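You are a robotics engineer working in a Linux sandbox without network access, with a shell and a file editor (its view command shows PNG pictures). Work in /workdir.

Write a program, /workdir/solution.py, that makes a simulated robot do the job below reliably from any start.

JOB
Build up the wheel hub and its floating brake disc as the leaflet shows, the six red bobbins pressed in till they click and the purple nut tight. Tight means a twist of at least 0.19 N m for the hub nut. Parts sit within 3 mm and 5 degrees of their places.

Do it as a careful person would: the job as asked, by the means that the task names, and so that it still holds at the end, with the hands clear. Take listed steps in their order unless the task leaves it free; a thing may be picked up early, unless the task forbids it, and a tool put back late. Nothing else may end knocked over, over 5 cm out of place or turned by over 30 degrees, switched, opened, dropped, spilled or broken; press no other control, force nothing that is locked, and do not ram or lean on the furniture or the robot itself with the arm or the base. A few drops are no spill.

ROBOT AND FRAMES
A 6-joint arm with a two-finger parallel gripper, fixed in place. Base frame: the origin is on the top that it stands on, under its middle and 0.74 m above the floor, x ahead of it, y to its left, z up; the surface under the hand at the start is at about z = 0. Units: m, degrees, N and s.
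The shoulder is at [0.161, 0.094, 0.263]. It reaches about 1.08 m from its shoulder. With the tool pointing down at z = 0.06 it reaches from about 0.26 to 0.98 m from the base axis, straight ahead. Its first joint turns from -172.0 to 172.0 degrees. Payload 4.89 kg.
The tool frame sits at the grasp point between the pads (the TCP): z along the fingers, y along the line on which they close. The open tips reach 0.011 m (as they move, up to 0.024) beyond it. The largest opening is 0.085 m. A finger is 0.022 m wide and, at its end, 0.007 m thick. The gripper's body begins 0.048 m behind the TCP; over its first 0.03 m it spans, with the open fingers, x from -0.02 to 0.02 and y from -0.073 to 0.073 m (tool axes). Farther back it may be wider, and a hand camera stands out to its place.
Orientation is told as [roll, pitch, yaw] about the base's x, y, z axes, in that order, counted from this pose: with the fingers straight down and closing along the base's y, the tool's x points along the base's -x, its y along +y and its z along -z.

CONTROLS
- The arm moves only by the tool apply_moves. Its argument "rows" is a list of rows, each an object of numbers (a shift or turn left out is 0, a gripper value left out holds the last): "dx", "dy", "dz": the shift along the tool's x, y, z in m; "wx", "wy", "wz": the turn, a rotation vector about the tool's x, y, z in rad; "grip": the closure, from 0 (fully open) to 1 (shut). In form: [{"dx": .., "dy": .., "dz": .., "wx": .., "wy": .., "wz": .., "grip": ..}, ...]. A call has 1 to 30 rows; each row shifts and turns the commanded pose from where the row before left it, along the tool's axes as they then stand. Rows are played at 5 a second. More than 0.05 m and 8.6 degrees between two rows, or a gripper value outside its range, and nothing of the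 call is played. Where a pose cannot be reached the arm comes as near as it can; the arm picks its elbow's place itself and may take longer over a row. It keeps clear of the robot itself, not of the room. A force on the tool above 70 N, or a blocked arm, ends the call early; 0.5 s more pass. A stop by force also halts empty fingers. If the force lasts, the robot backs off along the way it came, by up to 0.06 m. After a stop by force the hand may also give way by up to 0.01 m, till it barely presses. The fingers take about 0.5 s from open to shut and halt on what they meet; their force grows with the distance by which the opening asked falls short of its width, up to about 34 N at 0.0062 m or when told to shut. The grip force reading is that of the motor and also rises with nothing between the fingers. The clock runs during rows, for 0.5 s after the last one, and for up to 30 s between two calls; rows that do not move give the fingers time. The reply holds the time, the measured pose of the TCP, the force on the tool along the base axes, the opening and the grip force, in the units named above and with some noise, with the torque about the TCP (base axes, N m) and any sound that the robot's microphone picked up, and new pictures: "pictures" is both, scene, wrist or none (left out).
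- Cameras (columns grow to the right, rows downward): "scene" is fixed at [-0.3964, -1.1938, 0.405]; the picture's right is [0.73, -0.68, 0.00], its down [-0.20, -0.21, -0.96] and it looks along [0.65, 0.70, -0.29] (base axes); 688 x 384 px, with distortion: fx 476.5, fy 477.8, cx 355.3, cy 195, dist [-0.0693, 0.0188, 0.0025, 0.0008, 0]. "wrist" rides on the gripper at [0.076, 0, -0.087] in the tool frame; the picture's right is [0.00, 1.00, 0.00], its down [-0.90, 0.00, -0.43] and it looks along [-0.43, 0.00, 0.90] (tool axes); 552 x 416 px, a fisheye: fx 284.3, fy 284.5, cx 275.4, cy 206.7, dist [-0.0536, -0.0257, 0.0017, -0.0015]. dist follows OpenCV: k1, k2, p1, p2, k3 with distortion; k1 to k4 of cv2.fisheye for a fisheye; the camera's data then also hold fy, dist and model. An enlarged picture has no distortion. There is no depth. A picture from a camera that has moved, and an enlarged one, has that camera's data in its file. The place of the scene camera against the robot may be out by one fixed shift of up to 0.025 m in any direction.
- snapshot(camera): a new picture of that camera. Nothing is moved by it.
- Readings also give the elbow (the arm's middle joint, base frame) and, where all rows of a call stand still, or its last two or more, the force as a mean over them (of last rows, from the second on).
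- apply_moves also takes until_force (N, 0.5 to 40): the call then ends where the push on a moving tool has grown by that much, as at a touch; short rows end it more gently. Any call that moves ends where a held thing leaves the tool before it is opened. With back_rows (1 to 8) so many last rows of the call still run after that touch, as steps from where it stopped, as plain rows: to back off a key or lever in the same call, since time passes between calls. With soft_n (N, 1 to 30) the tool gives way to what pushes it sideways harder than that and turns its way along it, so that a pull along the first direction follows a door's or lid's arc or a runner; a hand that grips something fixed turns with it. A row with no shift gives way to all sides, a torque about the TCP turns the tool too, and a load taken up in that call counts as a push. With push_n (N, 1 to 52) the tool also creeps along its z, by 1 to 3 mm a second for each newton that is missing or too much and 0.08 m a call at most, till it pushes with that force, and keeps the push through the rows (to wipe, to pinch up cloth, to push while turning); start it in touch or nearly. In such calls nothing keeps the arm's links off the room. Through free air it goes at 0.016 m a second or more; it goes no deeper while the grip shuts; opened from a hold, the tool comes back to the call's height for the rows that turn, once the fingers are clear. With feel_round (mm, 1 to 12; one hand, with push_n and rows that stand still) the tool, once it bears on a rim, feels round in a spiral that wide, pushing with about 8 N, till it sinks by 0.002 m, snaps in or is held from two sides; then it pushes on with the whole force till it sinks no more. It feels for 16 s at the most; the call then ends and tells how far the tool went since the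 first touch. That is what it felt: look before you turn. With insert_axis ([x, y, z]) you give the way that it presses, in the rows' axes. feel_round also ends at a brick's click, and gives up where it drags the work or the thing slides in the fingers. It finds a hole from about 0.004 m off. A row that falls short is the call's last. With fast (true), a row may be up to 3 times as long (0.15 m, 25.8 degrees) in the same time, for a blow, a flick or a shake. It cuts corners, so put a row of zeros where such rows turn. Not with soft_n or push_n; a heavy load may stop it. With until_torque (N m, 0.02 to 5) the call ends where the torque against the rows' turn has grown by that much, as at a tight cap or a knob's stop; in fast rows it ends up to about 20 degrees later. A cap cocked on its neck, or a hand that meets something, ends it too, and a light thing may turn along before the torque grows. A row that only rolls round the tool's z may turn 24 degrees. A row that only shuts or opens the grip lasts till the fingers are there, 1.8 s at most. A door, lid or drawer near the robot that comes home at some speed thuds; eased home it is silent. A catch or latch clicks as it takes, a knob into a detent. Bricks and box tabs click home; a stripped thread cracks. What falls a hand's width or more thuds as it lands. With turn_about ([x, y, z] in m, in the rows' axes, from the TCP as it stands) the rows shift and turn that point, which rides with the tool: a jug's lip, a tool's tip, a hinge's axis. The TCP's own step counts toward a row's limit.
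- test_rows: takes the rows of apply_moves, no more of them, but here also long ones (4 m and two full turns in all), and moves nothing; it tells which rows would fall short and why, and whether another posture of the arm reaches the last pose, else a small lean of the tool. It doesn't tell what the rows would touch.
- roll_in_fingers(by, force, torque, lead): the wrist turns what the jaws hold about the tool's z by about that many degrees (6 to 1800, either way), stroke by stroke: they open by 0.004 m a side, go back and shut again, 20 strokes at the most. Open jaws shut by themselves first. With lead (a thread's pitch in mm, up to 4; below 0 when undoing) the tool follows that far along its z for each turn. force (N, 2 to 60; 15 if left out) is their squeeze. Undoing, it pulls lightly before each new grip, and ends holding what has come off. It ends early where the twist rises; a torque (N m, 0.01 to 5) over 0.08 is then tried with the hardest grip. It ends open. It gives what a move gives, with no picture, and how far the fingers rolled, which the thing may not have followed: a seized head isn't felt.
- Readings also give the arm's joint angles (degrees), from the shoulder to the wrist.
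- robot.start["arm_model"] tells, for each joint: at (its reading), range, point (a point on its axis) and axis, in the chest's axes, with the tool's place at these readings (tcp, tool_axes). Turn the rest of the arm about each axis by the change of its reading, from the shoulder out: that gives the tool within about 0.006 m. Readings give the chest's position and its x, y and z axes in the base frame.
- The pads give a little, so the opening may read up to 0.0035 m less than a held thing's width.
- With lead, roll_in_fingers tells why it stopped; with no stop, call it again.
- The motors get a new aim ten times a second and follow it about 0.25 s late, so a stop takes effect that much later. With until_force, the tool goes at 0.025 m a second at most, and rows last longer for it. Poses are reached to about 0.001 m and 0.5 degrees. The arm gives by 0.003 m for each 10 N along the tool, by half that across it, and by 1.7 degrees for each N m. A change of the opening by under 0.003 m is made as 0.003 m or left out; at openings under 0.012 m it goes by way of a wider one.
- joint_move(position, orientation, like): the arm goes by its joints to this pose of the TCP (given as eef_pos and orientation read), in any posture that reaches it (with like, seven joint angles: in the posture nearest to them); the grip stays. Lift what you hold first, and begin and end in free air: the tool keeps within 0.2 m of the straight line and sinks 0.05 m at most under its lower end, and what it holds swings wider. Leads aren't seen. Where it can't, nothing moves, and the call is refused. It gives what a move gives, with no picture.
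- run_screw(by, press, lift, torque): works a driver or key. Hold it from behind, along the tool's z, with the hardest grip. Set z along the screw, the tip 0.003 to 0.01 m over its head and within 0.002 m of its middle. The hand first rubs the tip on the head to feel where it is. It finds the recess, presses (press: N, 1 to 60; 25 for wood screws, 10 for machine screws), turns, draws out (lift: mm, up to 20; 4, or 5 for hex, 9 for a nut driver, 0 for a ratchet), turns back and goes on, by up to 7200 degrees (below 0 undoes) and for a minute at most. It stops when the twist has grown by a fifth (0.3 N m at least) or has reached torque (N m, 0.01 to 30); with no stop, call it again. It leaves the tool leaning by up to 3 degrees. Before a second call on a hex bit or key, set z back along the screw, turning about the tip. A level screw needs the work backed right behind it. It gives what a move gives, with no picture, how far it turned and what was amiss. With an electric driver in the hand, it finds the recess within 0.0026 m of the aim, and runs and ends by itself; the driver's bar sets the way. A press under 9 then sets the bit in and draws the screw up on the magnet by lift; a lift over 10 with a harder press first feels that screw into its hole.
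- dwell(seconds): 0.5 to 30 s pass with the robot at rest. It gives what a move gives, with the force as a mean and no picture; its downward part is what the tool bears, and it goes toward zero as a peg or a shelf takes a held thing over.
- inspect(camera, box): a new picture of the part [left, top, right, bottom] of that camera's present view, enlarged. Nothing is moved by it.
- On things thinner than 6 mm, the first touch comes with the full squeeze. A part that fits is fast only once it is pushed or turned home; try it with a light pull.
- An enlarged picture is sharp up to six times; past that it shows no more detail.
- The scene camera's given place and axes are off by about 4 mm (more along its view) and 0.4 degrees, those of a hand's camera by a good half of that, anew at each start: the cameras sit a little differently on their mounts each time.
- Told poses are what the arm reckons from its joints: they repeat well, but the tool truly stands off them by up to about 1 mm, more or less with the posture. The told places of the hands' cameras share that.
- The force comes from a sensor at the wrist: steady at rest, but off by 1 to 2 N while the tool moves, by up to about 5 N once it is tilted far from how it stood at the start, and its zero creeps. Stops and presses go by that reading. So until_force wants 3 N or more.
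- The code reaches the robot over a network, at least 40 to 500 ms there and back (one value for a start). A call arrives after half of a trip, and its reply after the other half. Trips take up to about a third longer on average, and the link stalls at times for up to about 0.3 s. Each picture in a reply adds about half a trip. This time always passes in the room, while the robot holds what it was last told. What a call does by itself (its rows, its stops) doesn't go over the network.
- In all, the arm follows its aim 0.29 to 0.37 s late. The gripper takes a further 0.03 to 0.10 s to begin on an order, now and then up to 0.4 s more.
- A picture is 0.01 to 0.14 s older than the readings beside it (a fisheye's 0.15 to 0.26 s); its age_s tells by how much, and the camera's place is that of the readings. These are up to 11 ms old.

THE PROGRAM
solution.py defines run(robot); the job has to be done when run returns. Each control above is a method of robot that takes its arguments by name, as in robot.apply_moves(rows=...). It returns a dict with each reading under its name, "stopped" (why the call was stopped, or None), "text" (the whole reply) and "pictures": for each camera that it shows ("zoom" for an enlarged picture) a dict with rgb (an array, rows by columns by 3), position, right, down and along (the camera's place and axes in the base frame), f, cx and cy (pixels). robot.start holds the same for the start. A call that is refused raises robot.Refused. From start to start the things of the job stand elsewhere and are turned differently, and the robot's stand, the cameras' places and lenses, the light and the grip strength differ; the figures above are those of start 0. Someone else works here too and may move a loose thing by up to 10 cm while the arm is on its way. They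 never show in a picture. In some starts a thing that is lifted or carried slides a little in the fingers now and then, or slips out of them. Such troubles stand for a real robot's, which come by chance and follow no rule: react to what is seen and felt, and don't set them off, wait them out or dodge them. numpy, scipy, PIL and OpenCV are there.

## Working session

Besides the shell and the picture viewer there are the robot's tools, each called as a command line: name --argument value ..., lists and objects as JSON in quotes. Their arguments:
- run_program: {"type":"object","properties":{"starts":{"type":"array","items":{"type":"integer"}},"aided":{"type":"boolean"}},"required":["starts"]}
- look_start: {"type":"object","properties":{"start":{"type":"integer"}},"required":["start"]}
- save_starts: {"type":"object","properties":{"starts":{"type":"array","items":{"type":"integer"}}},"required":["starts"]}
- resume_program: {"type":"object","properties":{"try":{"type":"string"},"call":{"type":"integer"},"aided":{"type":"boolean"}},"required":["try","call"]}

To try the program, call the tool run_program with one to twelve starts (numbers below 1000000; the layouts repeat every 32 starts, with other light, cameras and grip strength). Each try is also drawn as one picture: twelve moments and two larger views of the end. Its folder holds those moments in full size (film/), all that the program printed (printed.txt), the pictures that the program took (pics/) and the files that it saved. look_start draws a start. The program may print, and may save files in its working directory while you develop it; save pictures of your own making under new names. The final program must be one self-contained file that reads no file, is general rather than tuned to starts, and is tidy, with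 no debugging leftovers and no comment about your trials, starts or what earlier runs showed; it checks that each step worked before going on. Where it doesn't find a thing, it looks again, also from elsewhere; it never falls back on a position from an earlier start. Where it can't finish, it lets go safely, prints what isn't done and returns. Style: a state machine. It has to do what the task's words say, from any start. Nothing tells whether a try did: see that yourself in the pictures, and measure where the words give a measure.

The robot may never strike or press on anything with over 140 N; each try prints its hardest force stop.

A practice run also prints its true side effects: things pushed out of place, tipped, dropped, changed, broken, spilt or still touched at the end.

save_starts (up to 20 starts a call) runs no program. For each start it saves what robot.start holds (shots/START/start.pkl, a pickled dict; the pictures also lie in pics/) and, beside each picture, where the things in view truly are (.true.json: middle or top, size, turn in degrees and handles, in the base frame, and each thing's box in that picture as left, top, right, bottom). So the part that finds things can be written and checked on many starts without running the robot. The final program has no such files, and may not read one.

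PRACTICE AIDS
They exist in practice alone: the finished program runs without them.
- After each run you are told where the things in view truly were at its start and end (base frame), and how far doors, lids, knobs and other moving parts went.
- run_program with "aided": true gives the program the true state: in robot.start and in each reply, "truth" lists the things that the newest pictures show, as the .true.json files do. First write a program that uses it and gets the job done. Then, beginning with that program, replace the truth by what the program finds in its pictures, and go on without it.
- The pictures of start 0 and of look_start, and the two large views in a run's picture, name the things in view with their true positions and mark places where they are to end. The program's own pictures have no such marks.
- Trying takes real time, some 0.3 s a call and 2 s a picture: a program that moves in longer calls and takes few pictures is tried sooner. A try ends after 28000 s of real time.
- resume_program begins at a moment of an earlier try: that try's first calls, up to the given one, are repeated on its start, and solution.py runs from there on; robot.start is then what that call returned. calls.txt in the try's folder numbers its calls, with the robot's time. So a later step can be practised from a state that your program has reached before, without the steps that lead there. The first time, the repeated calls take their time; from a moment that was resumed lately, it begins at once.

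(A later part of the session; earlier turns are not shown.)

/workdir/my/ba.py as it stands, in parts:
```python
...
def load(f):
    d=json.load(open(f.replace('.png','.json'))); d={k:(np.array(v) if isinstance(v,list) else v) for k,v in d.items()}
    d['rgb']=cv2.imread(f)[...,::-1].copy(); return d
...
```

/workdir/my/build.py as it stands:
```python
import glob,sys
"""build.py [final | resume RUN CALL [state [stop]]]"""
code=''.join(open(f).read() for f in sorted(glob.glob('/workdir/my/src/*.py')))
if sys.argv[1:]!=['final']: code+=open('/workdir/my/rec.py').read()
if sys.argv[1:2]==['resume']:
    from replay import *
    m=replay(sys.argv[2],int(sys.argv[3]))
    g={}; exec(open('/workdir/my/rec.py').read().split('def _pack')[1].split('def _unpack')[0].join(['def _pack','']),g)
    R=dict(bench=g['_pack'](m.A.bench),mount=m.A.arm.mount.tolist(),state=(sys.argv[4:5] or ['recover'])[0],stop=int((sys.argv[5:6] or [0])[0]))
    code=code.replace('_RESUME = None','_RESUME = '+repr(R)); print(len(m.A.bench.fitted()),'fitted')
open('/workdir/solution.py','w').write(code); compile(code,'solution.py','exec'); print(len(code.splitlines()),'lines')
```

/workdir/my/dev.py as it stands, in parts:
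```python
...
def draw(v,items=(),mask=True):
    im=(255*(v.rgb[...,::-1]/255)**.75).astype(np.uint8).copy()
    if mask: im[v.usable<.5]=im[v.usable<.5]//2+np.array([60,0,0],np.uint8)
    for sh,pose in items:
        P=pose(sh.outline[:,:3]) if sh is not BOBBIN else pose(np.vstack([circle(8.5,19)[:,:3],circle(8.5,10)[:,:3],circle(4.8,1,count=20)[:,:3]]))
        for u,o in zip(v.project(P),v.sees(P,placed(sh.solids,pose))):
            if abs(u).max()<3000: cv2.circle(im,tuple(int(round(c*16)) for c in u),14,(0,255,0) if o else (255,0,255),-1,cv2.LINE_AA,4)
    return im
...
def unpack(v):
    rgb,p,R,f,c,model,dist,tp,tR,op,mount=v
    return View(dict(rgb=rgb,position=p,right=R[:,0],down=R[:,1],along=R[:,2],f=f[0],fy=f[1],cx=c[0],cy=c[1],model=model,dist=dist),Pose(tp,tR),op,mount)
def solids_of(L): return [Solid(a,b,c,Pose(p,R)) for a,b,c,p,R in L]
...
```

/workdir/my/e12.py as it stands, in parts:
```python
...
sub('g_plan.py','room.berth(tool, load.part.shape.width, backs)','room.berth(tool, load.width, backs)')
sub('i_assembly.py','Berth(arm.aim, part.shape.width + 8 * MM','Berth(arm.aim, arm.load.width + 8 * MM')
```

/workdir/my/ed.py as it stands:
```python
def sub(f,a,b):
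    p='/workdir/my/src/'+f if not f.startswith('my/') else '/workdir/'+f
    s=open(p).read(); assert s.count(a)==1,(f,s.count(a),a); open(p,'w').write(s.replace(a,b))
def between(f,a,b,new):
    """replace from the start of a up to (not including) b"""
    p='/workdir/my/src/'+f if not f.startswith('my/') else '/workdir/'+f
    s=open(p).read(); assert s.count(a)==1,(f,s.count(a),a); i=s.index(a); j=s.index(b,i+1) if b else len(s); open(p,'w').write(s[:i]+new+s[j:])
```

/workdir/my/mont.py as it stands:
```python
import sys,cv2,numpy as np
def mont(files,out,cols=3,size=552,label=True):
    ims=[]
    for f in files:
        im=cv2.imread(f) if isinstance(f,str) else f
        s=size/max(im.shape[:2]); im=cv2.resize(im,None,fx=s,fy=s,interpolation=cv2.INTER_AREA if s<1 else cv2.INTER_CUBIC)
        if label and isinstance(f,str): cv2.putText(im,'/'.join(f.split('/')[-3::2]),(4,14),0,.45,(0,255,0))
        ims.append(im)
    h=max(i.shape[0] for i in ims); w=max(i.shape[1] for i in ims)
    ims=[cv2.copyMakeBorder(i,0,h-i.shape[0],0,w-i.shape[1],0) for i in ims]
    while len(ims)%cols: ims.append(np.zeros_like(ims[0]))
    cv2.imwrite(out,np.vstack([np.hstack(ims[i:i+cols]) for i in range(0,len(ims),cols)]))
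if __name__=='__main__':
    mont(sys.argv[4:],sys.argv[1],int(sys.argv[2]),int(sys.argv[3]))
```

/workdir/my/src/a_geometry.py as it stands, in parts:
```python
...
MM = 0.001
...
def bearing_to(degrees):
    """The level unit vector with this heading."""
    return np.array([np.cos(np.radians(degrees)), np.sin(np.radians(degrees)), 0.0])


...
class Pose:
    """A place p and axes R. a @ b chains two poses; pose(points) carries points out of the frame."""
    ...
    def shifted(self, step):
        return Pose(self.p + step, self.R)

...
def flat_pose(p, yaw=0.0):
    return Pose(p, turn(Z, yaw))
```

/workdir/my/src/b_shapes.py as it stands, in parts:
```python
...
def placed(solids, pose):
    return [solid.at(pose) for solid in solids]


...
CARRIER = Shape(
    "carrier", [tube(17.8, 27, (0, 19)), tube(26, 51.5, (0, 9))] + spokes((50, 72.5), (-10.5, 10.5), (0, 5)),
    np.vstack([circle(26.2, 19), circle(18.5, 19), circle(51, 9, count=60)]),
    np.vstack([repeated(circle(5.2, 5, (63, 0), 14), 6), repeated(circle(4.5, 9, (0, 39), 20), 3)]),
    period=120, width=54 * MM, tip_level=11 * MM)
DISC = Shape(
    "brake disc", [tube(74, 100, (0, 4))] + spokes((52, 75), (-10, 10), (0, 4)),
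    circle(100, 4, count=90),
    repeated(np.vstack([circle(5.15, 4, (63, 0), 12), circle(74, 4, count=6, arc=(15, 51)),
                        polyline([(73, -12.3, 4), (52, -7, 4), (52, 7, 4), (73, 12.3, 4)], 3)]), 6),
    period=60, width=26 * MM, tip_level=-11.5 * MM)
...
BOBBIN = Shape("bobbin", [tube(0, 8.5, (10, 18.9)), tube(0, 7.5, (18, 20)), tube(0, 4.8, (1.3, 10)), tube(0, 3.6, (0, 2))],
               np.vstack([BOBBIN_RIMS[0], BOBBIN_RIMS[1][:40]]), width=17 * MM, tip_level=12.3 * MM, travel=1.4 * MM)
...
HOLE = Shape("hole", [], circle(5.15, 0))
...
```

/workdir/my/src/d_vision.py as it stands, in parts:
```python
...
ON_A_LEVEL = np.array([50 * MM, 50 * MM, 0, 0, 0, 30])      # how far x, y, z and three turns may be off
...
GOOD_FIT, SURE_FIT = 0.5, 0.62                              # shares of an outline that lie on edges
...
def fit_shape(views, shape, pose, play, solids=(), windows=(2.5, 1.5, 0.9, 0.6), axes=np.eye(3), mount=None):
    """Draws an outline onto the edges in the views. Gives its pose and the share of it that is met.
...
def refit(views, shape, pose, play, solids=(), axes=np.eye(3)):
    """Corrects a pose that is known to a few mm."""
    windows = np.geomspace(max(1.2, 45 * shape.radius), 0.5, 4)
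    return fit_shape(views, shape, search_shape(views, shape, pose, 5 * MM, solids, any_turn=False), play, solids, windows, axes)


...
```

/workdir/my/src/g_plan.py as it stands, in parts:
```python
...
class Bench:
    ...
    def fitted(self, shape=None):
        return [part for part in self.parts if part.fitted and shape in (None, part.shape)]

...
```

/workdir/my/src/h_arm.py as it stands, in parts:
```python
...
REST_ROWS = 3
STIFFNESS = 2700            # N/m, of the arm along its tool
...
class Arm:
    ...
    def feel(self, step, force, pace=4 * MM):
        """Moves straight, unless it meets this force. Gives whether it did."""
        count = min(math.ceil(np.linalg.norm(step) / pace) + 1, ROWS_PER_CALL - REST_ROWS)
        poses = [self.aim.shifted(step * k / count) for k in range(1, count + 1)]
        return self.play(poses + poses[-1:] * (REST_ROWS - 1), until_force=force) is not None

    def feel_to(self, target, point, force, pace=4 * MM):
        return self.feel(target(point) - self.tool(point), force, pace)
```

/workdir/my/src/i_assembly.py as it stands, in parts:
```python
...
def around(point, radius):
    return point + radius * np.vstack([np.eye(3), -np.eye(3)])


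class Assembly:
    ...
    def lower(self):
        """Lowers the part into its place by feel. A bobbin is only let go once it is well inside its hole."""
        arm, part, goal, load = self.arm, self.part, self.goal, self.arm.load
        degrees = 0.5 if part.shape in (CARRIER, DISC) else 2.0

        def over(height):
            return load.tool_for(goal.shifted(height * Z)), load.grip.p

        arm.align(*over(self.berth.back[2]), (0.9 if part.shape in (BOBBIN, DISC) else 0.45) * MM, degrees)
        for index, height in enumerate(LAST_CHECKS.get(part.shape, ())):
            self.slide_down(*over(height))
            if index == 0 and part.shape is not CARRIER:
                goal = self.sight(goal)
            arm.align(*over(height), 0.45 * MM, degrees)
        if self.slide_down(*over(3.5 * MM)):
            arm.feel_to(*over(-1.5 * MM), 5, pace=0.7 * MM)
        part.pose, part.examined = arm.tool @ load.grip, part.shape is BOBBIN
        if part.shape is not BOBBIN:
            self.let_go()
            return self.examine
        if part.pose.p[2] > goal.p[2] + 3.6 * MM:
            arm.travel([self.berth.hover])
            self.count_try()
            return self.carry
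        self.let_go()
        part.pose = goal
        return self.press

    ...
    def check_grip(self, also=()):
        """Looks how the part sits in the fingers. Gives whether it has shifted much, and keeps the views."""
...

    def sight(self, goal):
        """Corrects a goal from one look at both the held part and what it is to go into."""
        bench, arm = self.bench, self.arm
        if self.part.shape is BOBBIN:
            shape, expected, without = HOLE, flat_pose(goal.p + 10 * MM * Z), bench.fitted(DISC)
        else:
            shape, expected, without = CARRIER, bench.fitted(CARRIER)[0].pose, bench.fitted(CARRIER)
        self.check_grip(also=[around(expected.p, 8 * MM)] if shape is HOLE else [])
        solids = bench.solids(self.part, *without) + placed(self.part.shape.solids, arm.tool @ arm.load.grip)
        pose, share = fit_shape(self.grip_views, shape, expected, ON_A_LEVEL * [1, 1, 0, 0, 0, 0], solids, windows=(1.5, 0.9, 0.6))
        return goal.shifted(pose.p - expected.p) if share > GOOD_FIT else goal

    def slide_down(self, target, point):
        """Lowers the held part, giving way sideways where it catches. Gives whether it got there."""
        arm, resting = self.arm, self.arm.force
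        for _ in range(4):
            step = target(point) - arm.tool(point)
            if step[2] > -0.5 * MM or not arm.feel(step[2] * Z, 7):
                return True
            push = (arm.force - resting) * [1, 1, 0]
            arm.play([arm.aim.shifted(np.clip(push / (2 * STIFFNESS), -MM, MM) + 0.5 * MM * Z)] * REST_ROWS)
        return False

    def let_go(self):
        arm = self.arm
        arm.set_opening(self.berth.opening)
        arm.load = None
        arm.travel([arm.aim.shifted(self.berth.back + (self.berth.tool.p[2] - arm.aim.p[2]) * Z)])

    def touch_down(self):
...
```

```bash
cd /workdir && cat > my/t.py <<'EOF'
from dev import *
D=sum((pickle.load(open(f,'rb')) for f in glob.glob('my/sight_*.pkl')),[])
ims=[]
for run,vs,p,R,S,s in D:
    vs=[unpack(v) for v in vs]; e=Pose(p,R); S=solids_of(S)
    a,sa=fit_shape(vs,CARRIER,e,ON_A_LEVEL*[1,1,0,0,0,0],S,windows=(1.5,.9,.6))
    b,sb=refit(vs,CARRIER,e,ON_A_LEVEL*[1,1,0,0,0,0],S)
    c,sc=refit(vs,CARRIER,e,ON_A_LEVEL*[1,1,0,0,0,0]+[0,0,.001,0,0,0],S)
    f,sf=refit(vs,CARRIER,flat_pose(e.p,e.yaw),ON_A_LEVEL*[1,1,0,0,0,0]+[0,0,.001,0,0,1],S)
    print(run,round(e.tilt,1),*[f"{((x.p-e.p)*1000).round(2)} {y:.2f}" for x,y in((a,sa),(b,sb),(c,sc),(f,sf))])
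    if run.endswith('26'): ims=[draw(vs[0],[(CARRIER,b)]),draw(vs[0],[(CARRIER,f)])]
mont(ims,'my/a.png',2,640)
EOF
python3 my/t.py
```

```text
023_start26 0.0 [-0.12 -1.12  0.  ] 0.42 [-0.17 -1.36  0.  ] 0.40 [-1.31 -0.1   2.7 ] 0.77 [-1.26 -0.14  2.65] 0.80
023_start3 0.0 [-1.29  0.3   0.  ] 0.87 [-1.28  0.3   0.  ] 0.87 [-1.22  0.74  0.54] 0.88 [-1.26  0.68  0.48] 0.88
023_start9 0.0 [ 0.34 -0.38  0.  ] 0.62 [ 0.33 -0.38  0.  ] 0.60 [-0.37  0.36  1.56] 0.78 [-0.4   0.33  1.57] 0.80
023_start19 0.0 [-0.36 -0.18  0.  ] 0.67 [-0.41 -0.21  0.  ] 0.66 [-1.03  0.45  1.19] 0.82 [-1.11  0.47  1.28] 0.81
023_start25 0.0 [ 0.16 -0.29  0.  ] 0.69 [ 0.16 -0.3   0.  ] 0.70 [0.53 0.39 1.12] 0.82 [0.57 0.4  1.17] 0.80
023_start31 0.0 [-0.71  0.27  0.  ] 0.76 [-0.71  0.28  0.  ] 0.74 [-0.59  0.83  0.87] 0.79 [-0.58  0.81  0.79] 0.76
```

```bash
cd /workdir && cat > my/e14.py <<'EOF'
from ed import *
between('i_assembly.py','    def sight(self, goal):','    def let_go(self):','''    def sight(self, goal):
        """Corrects a goal from one look at both the held part and what it is to go into."""
        bench, arm = self.bench, self.arm
        if self.part.shape is BOBBIN:
            (mate,), shape, depth_play = bench.fitted(DISC), HOLE, 0
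            expected = flat_pose([*goal.p[:2], mate.pose.p[2] + 4 * MM])
        else:
            (mate,), shape, depth_play = bench.fitted(CARRIER), CARRIER, 1 * MM
            expected = mate.pose
        self.check_grip(also=[around(expected.p, 8 * MM)] if shape is HOLE else [])
        solids = bench.solids(self.part, mate) + placed(self.part.shape.solids, arm.tool @ arm.load.grip)
        play = np.array([10 * MM, 10 * MM, depth_play, 0, 0, 0])
        pose, share = fit_shape(self.grip_views, shape, expected, play, solids, windows=(2.2, 1.5, 0.9, 0.6))
        return goal.shifted((pose.p - expected.p) * [1, 1, 0]) if share > GOOD_FIT else goal

    def slide_down(self, target, point, pace=4 * MM, slack=0.5 * MM):
        """Lowers the held part. Where it catches, it gives way and rubs round for the way in. Gives whether it got there."""
        arm, resting = self.arm, self.arm.force
        for radius in (1 * MM, 1.4 * MM, 2 * MM, None):
            drop = min(0, (target(point) - arm.tool(point))[2])
            if not arm.feel(drop * Z, 5, pace) or (arm.tool(point) - target(point))[2] < slack:
                return True
            if radius:
                yielding = np.clip((arm.force - resting) * [1, 1, 0] / (2 * STIFFNESS), -MM, MM)
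                centre = arm.aim.shifted(yielding - 1 * MM * Z)
                arm.play([centre.shifted(radius * bearing_to(a)) for a in range(0, 390, 30)] + [centre] * REST_ROWS)
        return False

''')
sub('i_assembly.py','''        if self.slide_down(*over(3.5 * MM)):
            arm.feel_to(*over(-1.5 * MM), 5, pace=0.7 * MM)
''','''        if self.slide_down(*over(5.5 * MM)):
            self.slide_down(*over(-1.5 * MM), pace=0.7 * MM, slack=4 * MM)
''')
sub('i_assembly.py','''            if not arm.feel(drop * Z, 5, pace) or''','''            if not arm.feel(drop * Z, 5 if pace < MM else 7, pace) or''')
EOF
python3 my/e14.py; grep -n "def lower" -A28 my/src/i_assembly.py | sed -n 8,20p; grep -h "left at" runs/023*/dev.txt | python3 -c "
import sys,re,collections
D=collections.defaultdict(list)
for l in sys.stdin:
    a,b=re.findall(r'\(([-\d.]+),([-\d.]+),([-\d.]+)\)',l); D[round(float(b[2])/3)*3].append(round(float(a[2])-float(b[2]),1))
for k in sorted(D): print(k,min(D[k]),max(D[k]),len(D[k]))
"
```

```text
195-
196-        arm.align(*over(self.berth.back[2]), (0.9 if part.shape in (BOBBIN, DISC) else 0.45) * MM, degrees)
197-        for index, height in enumerate(LAST_CHECKS.get(part.shape, ())):
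198-            self.slide_down(*over(height))
199-            if index == 0 and part.shape is not CARRIER:
200-                goal = self.sight(goal)
201-            arm.align(*over(height), 0.45 * MM, degrees)
202-        if self.slide_down(*over(5.5 * MM)):
203-            self.slide_down(*over(-1.5 * MM), pace=0.7 * MM, slack=4 * MM)
204-        part.pose, part.examined = arm.tool @ load.grip, part.shape is BOBBIN
205-        if part.shape is not BOBBIN:
206-            self.let_go()
207-            return self.examine
0 -1.1 2.7 22
3 -0.7 -0.7 1
9 0.4 0.6 2
18 0.7 0.7 1
36 0.0 7.4 51
39 0.6 0.6 1
42 0.0 4.4 6
54 0.1 43.1 9
63 0.0 1.7 6
72 1.4 1.4 1
75 0.0 0.9 5
87 1.8 4.6 2
90 0.3 0.9 5
105 1.0 1.2 6
```

```bash
cd /workdir && python3 my/build.py && wc -l solution.py my/src/*.py && ls runs | tail -20
```

```text
1919 lines
  1919 solution.py
   116 my/src/a_geometry.py
   184 my/src/b_shapes.py
   105 my/src/c_robot.py
   326 my/src/d_vision.py
   153 my/src/e_find.py
   374 my/src/g_plan.py
   126 my/src/h_arm.py
   440 my/src/i_assembly.py
  3743 total
017_start1
018_start1
018_start11
018_start2
018_start5
019_start5
020_start5
021_start3
021_start4
021_start6
021_start8
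022_start2
023_start19
023_start25
023_start26
023_start3
023_start31
023_start9
024_start26
025_start26
```

```bash
cd /workdir && cat my/src/i_assembly.py
```

```text
# ---------------------------------------------------------------------------------------------
# The job, as a state machine
# ---------------------------------------------------------------------------------------------

OVERVIEW = [(-0.2, 0.23), (0.08, 0.26), (0.02, -0.03), (-0.2, -0.06), (-0.18, -0.36), (0.15, -0.35)]   # from the hub
IN_HAND = np.array([3 * MM, 1 * MM, 1.5 * MM, 1.5, 4, 4])   # play of a held part; y is the closing line, z the part's axis
LAST_CHECKS = {CARRIER: (16 * MM,), DISC: (11 * MM, 6 * MM), BOBBIN: (15.5 * MM, 10.5 * MM)}    # heights over the seat
MOST_TRIES = 24             # at one step of the leaflet
MOST_HITCHES = 7
NUT_TORQUE, NUT_PITCH = 0.3, 1.5


def around(point, radius):
    return point + radius * np.vstack([np.eye(3), -np.eye(3)])


class Assembly:
    """Each state is a method that does one step, checks it and gives the next state."""

    def __init__(self, robot):
        self.robot, self.arm = robot, Arm(robot)
        self.bench, self.overviews, self.clues, self.calibrated = None, [], [], False
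        self.part, self.fitting, self.errand, self.goal, self.berth = None, False, None, None, None
        self.tries = self.hitches = 0
        self.trouble = None

    def run(self):
        state = self.seek_hub
        while state:
            try:
                state = state()
            except (Hitch, self.robot.Refused) as hitch:
                print(f"Hitch in {state.__name__}: {hitch}")
                self.hitches += 1
                self.trouble = hitch
                if state == self.withdraw:
                    state = self.report
                else:
                    state = self.recover if self.bench and self.hitches < MOST_HITCHES else self.withdraw

    # States: getting to know the bench

    def seek_hub(self):
        arm, seen = self.arm, spot_carrier(View(self.robot.start["pictures"]["scene"]))
        azimuth = heading(arm.tool.p if seen is None else seen)
        halfway = azimuth + wrap(heading(arm.tool.p) - azimuth) / 2
        arm.travel([Pose(0.46 * bearing_to(halfway) + 0.38 * Z, tool_axes(halfway))])
        for out, yaw in itertools.product((0.42, 0.52), (0, 50, -50, 100, -100)):
            lookout = Pose(out * bearing_to(azimuth) + 0.36 * Z, tool_axes(azimuth + yaw))
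            if arm.reaches([lookout]):
                arm.travel([lookout])
                hub = find_hub([arm.wide_look()], 0.55 * bearing_to(azimuth))
                if hub:
                    self.bench = Bench(hub, {LEAFLET: hub @ Pose(0.14 * X), BOARD: hub @ Pose(-0.15 * X)})
                    return self.survey
        raise Hitch("the hub jig is not to be seen")

    def survey(self):
        """Looks over the whole table, each time from other sides."""
        bench, before = self.bench, self.overviews
        self.overviews = []
        for index, (x, y) in enumerate(OVERVIEW):
            if self.go_to_view(bench.hub((x, y, 0)), 0.08, 0.4, (20, 6, 34), [view.tool for view in before[index:index + 1]]):
                self.overviews.append(self.arm.wide_look())
        if not self.overviews:
            raise Hitch("there is no way to look over the table")
        self.find_furniture()
        return self.take_stock if self.calibrated else self.calibrate

    def calibrate(self):
        """Finds the hub jig exactly, and with it how the camera sits on the hand."""
        bench, views = self.bench, []
        for slants in ((44, 34), (6, 16), (44, 34), (6, 16), (26, 16)):
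            if self.go_to_view(bench.hub(0.04 * Z), 0.06, 0.26, slants, [view.tool for view in views]):
                views.append(self.arm.close_look(bench.hub(HUB.outline[:, :3])))
        hub, share = gauge_hub(views, fit_shape(self.overviews, HUB, bench.hub, ON_A_LEVEL, windows=(6, 4, 2))[0], self.arm.mount)
        if len(views) < 3 or share < 0.45:
            raise Hitch("the hub jig did not show clearly")
        bench.hub, self.calibrated = hub, True
        self.find_furniture()
        return self.take_stock

    def take_stock(self):
        bench, views = self.bench, self.overviews
        known, bench.parts = bench.loose(), bench.fitted()
        clear, doubtful = find_loose_parts(views, bench, Counter(LEAFLET_ORDER[len(bench.parts):]))
        for found in clear:
            same = [part for part in known if part.shape is found.shape and part.examined and level_distance(part.middle, found.middle) < 6 * MM]
            bench.parts.append(same[0] if same and same[0] not in bench.parts else found)
        self.clues = doubtful + [part for part in known if part not in bench.parts]
        for disc in bench.loose(DISC):
            if DISC_REST not in bench.furniture:
                bench.furniture[DISC_REST] = find_disc_rest(views, disc.pose)[0]
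        return self.choose

    # States: one part

    def choose(self):
        """Takes the leaflet's next part, or first one that the disc would cover."""
        bench, shape = self.bench, self.bench.next_shape
        if shape is None:
            return self.withdraw
        if not bench.loose(shape):
            return self.search
        crowding = [part for part in bench.loose() if shape in (CARRIER, DISC) and part.shape not in (CARRIER, DISC) and bench.crowds_hub(part)]
        self.part = min(crowding or bench.loose(shape), key=lambda part: bench.from_hub(part.middle))
        self.fitting = not crowding
        return self.examine

    def search(self):
        """Looks closely at the places where the next part may be, as the look over the table has not shown it."""
        bench, shape = self.bench, self.bench.next_shape
        suspects = [part for part in self.clues if part.shape is shape] + [Part(shape, bench.seats(shape)[0])] * (shape is not BOBBIN)
        for part in suspects:
            if self.measure(part) and all(math.dist(part.middle, other.middle) > 6 * MM for other in bench.parts):
                bench.parts.append(part)
                return self.choose
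        raise Hitch(f"no {shape.name} is to be seen")

    def examine(self):
        self.count_try()
        if not self.measure(self.part):
            raise Hitch(f"the {self.part.shape.name} is not where it was seen")
        if self.fitting and self.bench.is_seated(self.part):
            return {BOBBIN: self.press, NUT: self.tighten}.get(self.part.shape, self.accept)
        return self.approach

    def approach(self):
        """Goes to the best grasp from which the part can be fitted, or else laid out better."""
        arm, bench, part = self.arm, self.bench, self.part
        spots = bench.free_spots(part)
        if part.pose.tilt > 40:
            errands = [Errand(part, spots), Errand(part, spots, righting=False)]
        else:
            errands = [Errand(part), Errand(part, spots)] if self.fitting else [Errand(part, spots)]
        room = Room(bench, part)
        for errand in errands:
            for berth in itertools.islice(errand.grasps(room, arm.aim), 6):
                if self.go_to(berth.hover, berth.opening, then=[berth.tool]):
                    self.errand, self.berth = errand, berth
                    return self.pick
        neighbours = sorted((other for other in bench.loose() if other is not part), key=lambda other: math.dist(other.middle, part.middle) - other.shape.radius)
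        for other in neighbours[:3]:
            if any(next(errand.grasps(Room(bench, part, other), arm.aim), None) for errand in errands):
                if not other.examined and other.shape is BOBBIN and self.measure(other):
                    return self.approach
                self.part, self.fitting = other, False
                return self.examine
        raise Hitch(f"there is no way to take the {part.shape.name}")

    def pick(self):
        arm, part, berth = self.arm, self.part, self.berth
        room, tip = Room(self.bench, part), tip_reach(part.shape.width) * Z
        view = arm.close_look(around(berth.tool(tip) if part.shape is DISC else part.middle, part.shape.radius + 8 * MM))
        pose, share = refit([view], part.shape, part.pose, ON_A_LEVEL * [1, 1, 0, 0, 0, 0.1], room.solids)
        if share < GOOD_FIT or pose.distance_to(part.pose) > 3 * MM:
            raise Hitch(f"the {part.shape.name} is no longer where it was")
        tool, part.pose = berth.tool.shifted(pose.p - part.pose.p), pose
        arm.align(tool.shifted(berth.back), tip, 1 * MM)
        arm.feel_to(tool, tip, 5)
        if math.dist(arm.tool(tip), tool(tip)) < 2.5 * MM:
            arm.align(tool, tip, 0.7 * MM)
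            arm.set_opening(0)
            load = load_of(part, arm.tool)
            path = room.way_out(arm.aim, load) or room.way_out(tool, load_of(part, tool))
            if path and abs(arm.opening - part.shape.width + 1 * MM) < 3.5 * MM:
                arm.load = load
                arm.travel(path[1:])
                return self.carry
            arm.set_opening(berth.opening)
        arm.travel([berth.hover])
        part.examined = False
        raise Hitch(f"the fingers did not get hold of the {part.shape.name}")

    def carry(self):
        """Brings the part over its goal and sees how it then sits in the fingers."""
        arm, room = self.arm, Room(self.bench, self.part)
        for _ in range(3):
            for self.goal, self.berth in itertools.islice(self.errand.placings(room, arm.load, arm.aim), 8):
                if self.go_to(self.berth.hover, then=[self.berth.tool]):
                    break
            else:
                raise Hitch(f"there is no way to put the {self.part.shape.name} down")
            if not self.check_grip():
                return self.lower if self.errand.spots is None else self.park
        raise Hitch(f"the {self.part.shape.name} keeps shifting in the fingers")

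    def lower(self):
        """Lowers the part into its place by feel. A bobbin is only let go once it is well inside its hole."""
        arm, part, goal, load = self.arm, self.part, self.goal, self.arm.load
        degrees = 0.5 if part.shape in (CARRIER, DISC) else 2.0

        def over(height):
            return load.tool_for(goal.shifted(height * Z)), load.grip.p

        arm.align(*over(self.berth.back[2]), (0.9 if part.shape in (BOBBIN, DISC) else 0.45) * MM, degrees)
        for index, height in enumerate(LAST_CHECKS.get(part.shape, ())):
            self.slide_down(*over(height))
            if index == 0 and part.shape is not CARRIER:
                goal = self.sight(goal)
            arm.align(*over(height), 0.45 * MM, degrees)
        if self.slide_down(*over(5.5 * MM)):
            self.slide_down(*over(-1.5 * MM), pace=0.7 * MM, slack=4 * MM)
        part.pose, part.examined = arm.tool @ load.grip, part.shape is BOBBIN
        if part.shape is not BOBBIN:
            self.let_go()
            return self.examine
        if part.pose.p[2] > goal.p[2] + 3.6 * MM:
            arm.travel([self.berth.hover])
            self.count_try()
            return self.carry
        self.let_go()
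        part.pose = goal
        return self.press

    def park(self):
        """Sets the part down on the table, or goes for another spot if something is in the way."""
        if self.touch_down():
            self.let_go()
            return self.choose
        self.arm.travel([self.berth.hover])
        self.errand.spots = [spot for spot in self.errand.spots if level_distance(spot, self.goal.p) > 0.02]
        return self.carry

    def press(self):
        """Presses a bobbin with the shut fingertips, harder and harder until it clicks."""
        arm, part = self.arm, self.part
        seat = min(self.bench.seats(BOBBIN), key=part.pose.distance_to).shifted(-BOBBIN.travel * Z)
        head = np.r_[part.pose.p[:2], seat.p[2] + BOBBIN.height]
        room, here = Room(self.bench, part), posture(arm.aim).yaw
        tools = [Pose(head + tip_reach(0) * Z, tool_axes(yaw)) for yaw in range(0, 360, 15)]
        tools = [tool for tool in tools if posture(tool).strain < 0.8 and room.for_hand(tool, 0.03) > 4 * MM]
        for tool in sorted(tools, key=lambda tool: abs(posture(tool).yaw - here))[:4]:
            if self.go_to(tool.shifted(0.016 * Z), 0, then=[tool]):
                break
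        else:
            raise Hitch("there is no way to press the bobbin")
        above, resting, arm.heard = arm.aim, arm.force[2], ""
        arm.align(above, tip_reach(0) * Z, 0.8 * MM)
        arm.feel(-0.019 * Z, 4, pace=1.5 * MM)
        while "snap" not in arm.heard and arm.force[2] - resting < 48 and arm.aim.p[2] > tool.p[2] - 0.025:
            deeper = arm.aim.shifted(-9 / STIFFNESS * Z)
            arm.play([arm.aim.toward(deeper, 0.5)] + [deeper] * REST_ROWS)
        clicked = "snap" in arm.heard and arm.tool.p[2] < tool.p[2] + 2 * MM
        arm.travel([above])
        if clicked or self.measure(part) and self.bench.is_seated(part) and part.pose.p[2] < seat.p[2] + 0.6 * MM:
            return self.accept
        return self.examine

    def tighten(self):
        """Rolls the nut down in the fingers until it takes the torque, and sees that it has come down."""
        arm, part = self.arm, self.part
        home = self.bench.stack_top
        frames = [flat_pose([*home[:2], part.pose.p[2] + 4 * MM], yaw) for yaw in range(0, 360, 10)]
        tool = min((grasp_tool(frame, 0, NUT.width) for frame in frames), key=lambda tool: abs(posture(tool).yaw - heading(home) + 15))
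        if not self.go_to(tool.shifted(HOVER * Z), NUT.width + 0.014, then=[tool]):
            raise Hitch("there is no way to turn the nut")
        arm.feel_to(tool, 0 * Z, 5)
        arm.align(tool, tip_reach(NUT.width) * Z, 0.6 * MM)
        for _ in range(3):
            stopped = arm.note(self.robot.roll_in_fingers(by=1800, force=15, torque=NUT_TORQUE, lead=NUT_PITCH))
            if stopped or arm.tool.p[2] < tool.p[2] - NUT.travel - 1 * MM:
                break
        arm.aim = arm.tool
        arm.travel([arm.aim.shifted(HOVER * Z)])
        part.pose = part.pose.shifted((arm.tool.p[2] - HOVER - tool.p[2]) * Z)
        if stopped and "torque" in stopped and self.measure(part) and part.pose.p[2] < home[2] + 2 * MM:
            return self.accept
        return self.examine

    def accept(self):
        self.part.fitted = True
        self.tries = self.hitches = 0
        return self.choose

    # States: trouble, and the end

    def recover(self):
        self.back_off()
        return self.survey

    def withdraw(self):
        """Leaves the hand empty, open and well clear of the work."""
        if self.bench:
            self.back_off()
            self.go_to_view(self.bench.hub(-0.08 * X), 0.05, 0.42, (25, 10))
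        return self.report

    def report(self):
        left = LEAFLET_ORDER[len(self.bench.fitted()) if self.bench else 0:]
        if left:
            print(f"Not finished: {self.trouble}. Not fitted: {', '.join(shape.name for shape in left)}.")
        else:
            print("The hub is built up: all six bobbins have clicked and the nut is tight.")

    # Steps that several states share

    def count_try(self):
        self.tries += 1
        if self.tries > MOST_TRIES:
            self.hitches = MOST_HITCHES
            raise Hitch(f"the {self.part.shape.name} would not go in place")

    def go_to(self, tool, opening=None, then=()):
        """Travels to a tool pose from which the poses in then are in reach. Gives whether it found a way."""
        arm = self.arm
        narrowest = arm.opening if arm.load else min(arm.opening, opening)
        room = Room(self.bench, arm.load and arm.load.part)
        for path in itertools.islice(room.routes(arm.aim, tool, narrowest, arm.load), 3):
            if arm.reaches(path[1:] + list(then)):
                if not arm.load:
                    arm.set_opening(narrowest)
                arm.travel(path[1:])
                if not arm.load:
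                    arm.set_opening(opening)
                return True
        return False

    def go_to_view(self, target, radius, distance, slants, taken=(), subject=None):
        options = Room(self.bench, subject).viewpoints(self.arm.aim, target, radius, distance, slants, taken)
        return any(self.go_to(tool, WIDE_OPEN) for tool in itertools.islice(options, 6))

    def find_furniture(self):
        bench = self.bench
        for shape in (LEAFLET, BOARD):
            expected = bench.furniture[shape]
            pose, share = find_furniture(self.overviews, shape, flat_pose([*expected.p[:2], bench.level], expected.yaw), STAND)
            if share > GOOD_FIT:
                bench.furniture[shape] = pose

    def measure(self, part):
        """Finds a part's pose from two sides, and from more if those do not show it clearly. Gives whether it did."""
        bench, shape, views = self.bench, part.shape, []
        distance = 0.17 + max(0, shape.radius - 0.04) * 1.7
        slants = (42, 52, 30) if shape is BOBBIN else (28, 42, 14)
        heights = bench.heights_at(part)
        places = [part.middle] + [np.r_[part.middle[:2], z] for z in heights if bench.on_spindle(part)]
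        extent = np.vstack([around(place, shape.radius + 14 * MM) for place in places])
        part.examined = False
        for _ in range(3):
            if self.go_to_view(part.middle, shape.radius, distance, slants, [view.tool for view in views], part):
                views.append(self.arm.close_look(extent))
            if len(views) >= 2:
                pose, share = recognise(views, shape, part.pose, heights, bench.solids(part))
                if share > GOOD_FIT:
                    part.pose, part.examined = flat_pose(pose.p, pose.yaw) if pose.tilt < 1.2 else pose, True
                    break
        return part.examined

    def check_grip(self, also=()):
        """Looks how the part sits in the fingers. Gives whether it has shifted much, and keeps the views."""
        arm, shape = self.arm, self.part.shape
        expected = arm.tool @ arm.load.grip
        centre = arm.tool(8 * MM * Z) if shape is DISC else expected(shape.height / 2 * Z)
        self.grip_views = [arm.close_look(np.vstack([around(centre, shape.radius + 8 * MM), *also]))]
        if shape is DISC:
            self.grip_views.append(arm.wide_look())
        across = unit(np.cross(arm.tool.R[:, 1], expected.axis))
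        axes = np.array([across, np.cross(expected.axis, across), expected.axis]).T
        play = IN_HAND * [1, 1, 1, 1, 1, shape.period > 0]
        pose, share = refit(self.grip_views, shape, expected, play, self.bench.solids(self.part), axes)
        if share < GOOD_FIT:
            raise Hitch(f"the {shape.name} does not sit well in the fingers")
        arm.load.grip = arm.tool.inverse() @ pose
        return pose.distance_to(expected) > 3 * MM or angle_between(pose.axis, expected.axis) > 3

    def sight(self, goal):
        """Corrects a goal from one look at both the held part and what it is to go into."""
        bench, arm = self.bench, self.arm
        if self.part.shape is BOBBIN:
            (mate,), shape, depth_play = bench.fitted(DISC), HOLE, 0
            expected = flat_pose([*goal.p[:2], mate.pose.p[2] + 4 * MM])
        else:
            (mate,), shape, depth_play = bench.fitted(CARRIER), CARRIER, 1 * MM
            expected = mate.pose
        self.check_grip(also=[around(expected.p, 8 * MM)] if shape is HOLE else [])
        solids = bench.solids(self.part, mate) + placed(self.part.shape.solids, arm.tool @ arm.load.grip)
        play = np.array([10 * MM, 10 * MM, depth_play, 0, 0, 0])
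        pose, share = fit_shape(self.grip_views, shape, expected, play, solids, windows=(2.2, 1.5, 0.9, 0.6))
        return goal.shifted((pose.p - expected.p) * [1, 1, 0]) if share > GOOD_FIT else goal

    def slide_down(self, target, point, pace=4 * MM, slack=0.5 * MM):
        """Lowers the held part. Where it catches, it gives way and rubs round for the way in. Gives whether it got there."""
        arm, resting = self.arm, self.arm.force
        for radius in (1 * MM, 1.4 * MM, 2 * MM, None):
            drop = min(0, (target(point) - arm.tool(point))[2])
            if not arm.feel(drop * Z, 5 if pace < MM else 7, pace) or (arm.tool(point) - target(point))[2] < slack:
                return True
            if radius:
                yielding = np.clip((arm.force - resting) * [1, 1, 0] / (2 * STIFFNESS), -MM, MM)
                centre = arm.aim.shifted(yielding - 1 * MM * Z)
                arm.play([centre.shifted(radius * bearing_to(a)) for a in range(0, 390, 30)] + [centre] * REST_ROWS)
        return False

    def let_go(self):
        arm = self.arm
        arm.set_opening(self.berth.opening)
        arm.load = None
        arm.travel([arm.aim.shifted(self.berth.back + (self.berth.tool.p[2] - arm.aim.p[2]) * Z)])

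    def touch_down(self):
        """Lowers the held part onto its spot on the table. Gives whether it got there."""
        arm, load = self.arm, self.arm.load
        target = load.tool_for(self.goal)
        arm.align(target.shifted(self.berth.back), load.grip.p, 2 * MM)
        if not arm.feel_to(target.shifted(4 * MM * Z), load.grip.p, 5, pace=3 * MM):
            arm.feel_to(target.shifted(-1.5 * MM * Z), load.grip.p, 4, pace=0.7 * MM)
        load.part.pose, load.part.examined = arm.tool @ load.grip, False
        return load.part.pose.p[2] < self.goal.p[2] + 4 * MM

    def back_off(self):
        """Frees the hand of what it holds, and takes it up by the freest of a few straight ways."""
        arm = self.arm
        if arm.load:
            self.set_down()
        if arm.tool.p[2] < self.bench.level + 0.2:
            room, outward = Room(self.bench, self.part), unit((arm.tool.p - BASE_AXIS) * [1, 1, 0])
            ways = 0.07 * unit(np.array([Z, Z - arm.tool.axis, -arm.tool.axis, outward + 0.3 * Z]))
            arm.feel(max(ways, key=lambda way: sum(min(room.for_hand(arm.aim.shifted(share * way), arm.opening), 4 * MM)
                                                   for share in (0.1, 0.3, 0.6, 1))), 15, pace=5 * MM)

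    def set_down(self):
        """Puts the held part on a free spot or, failing that, on what lies beneath it."""
        arm, part = self.arm, self.arm.load.part
        room, spots = Room(self.bench, part), self.bench.free_spots(part)
        arm.feel(max(0, self.bench.lift_over(arm.tool @ arm.load.grip)) * Z, 15)
        for errand in (Errand(part, spots), Errand(part, spots, righting=False)):
            for self.goal, self.berth in itertools.islice(errand.placings(room, arm.load, arm.aim), 6):
                if self.go_to(self.berth.hover, then=[self.berth.tool]):
                    self.touch_down()
                    return self.let_go()
        while arm.aim.p[2] > self.bench.level and not arm.feel(-0.03 * Z, 4, pace=2 * MM):
            continue
        part.pose, part.examined = arm.tool @ arm.load.grip, False
        self.berth = Berth(arm.aim, arm.load.width + 8 * MM, HOVER * Z, 0)
        self.let_go()


def run(robot):
    Assembly(robot).run()
```

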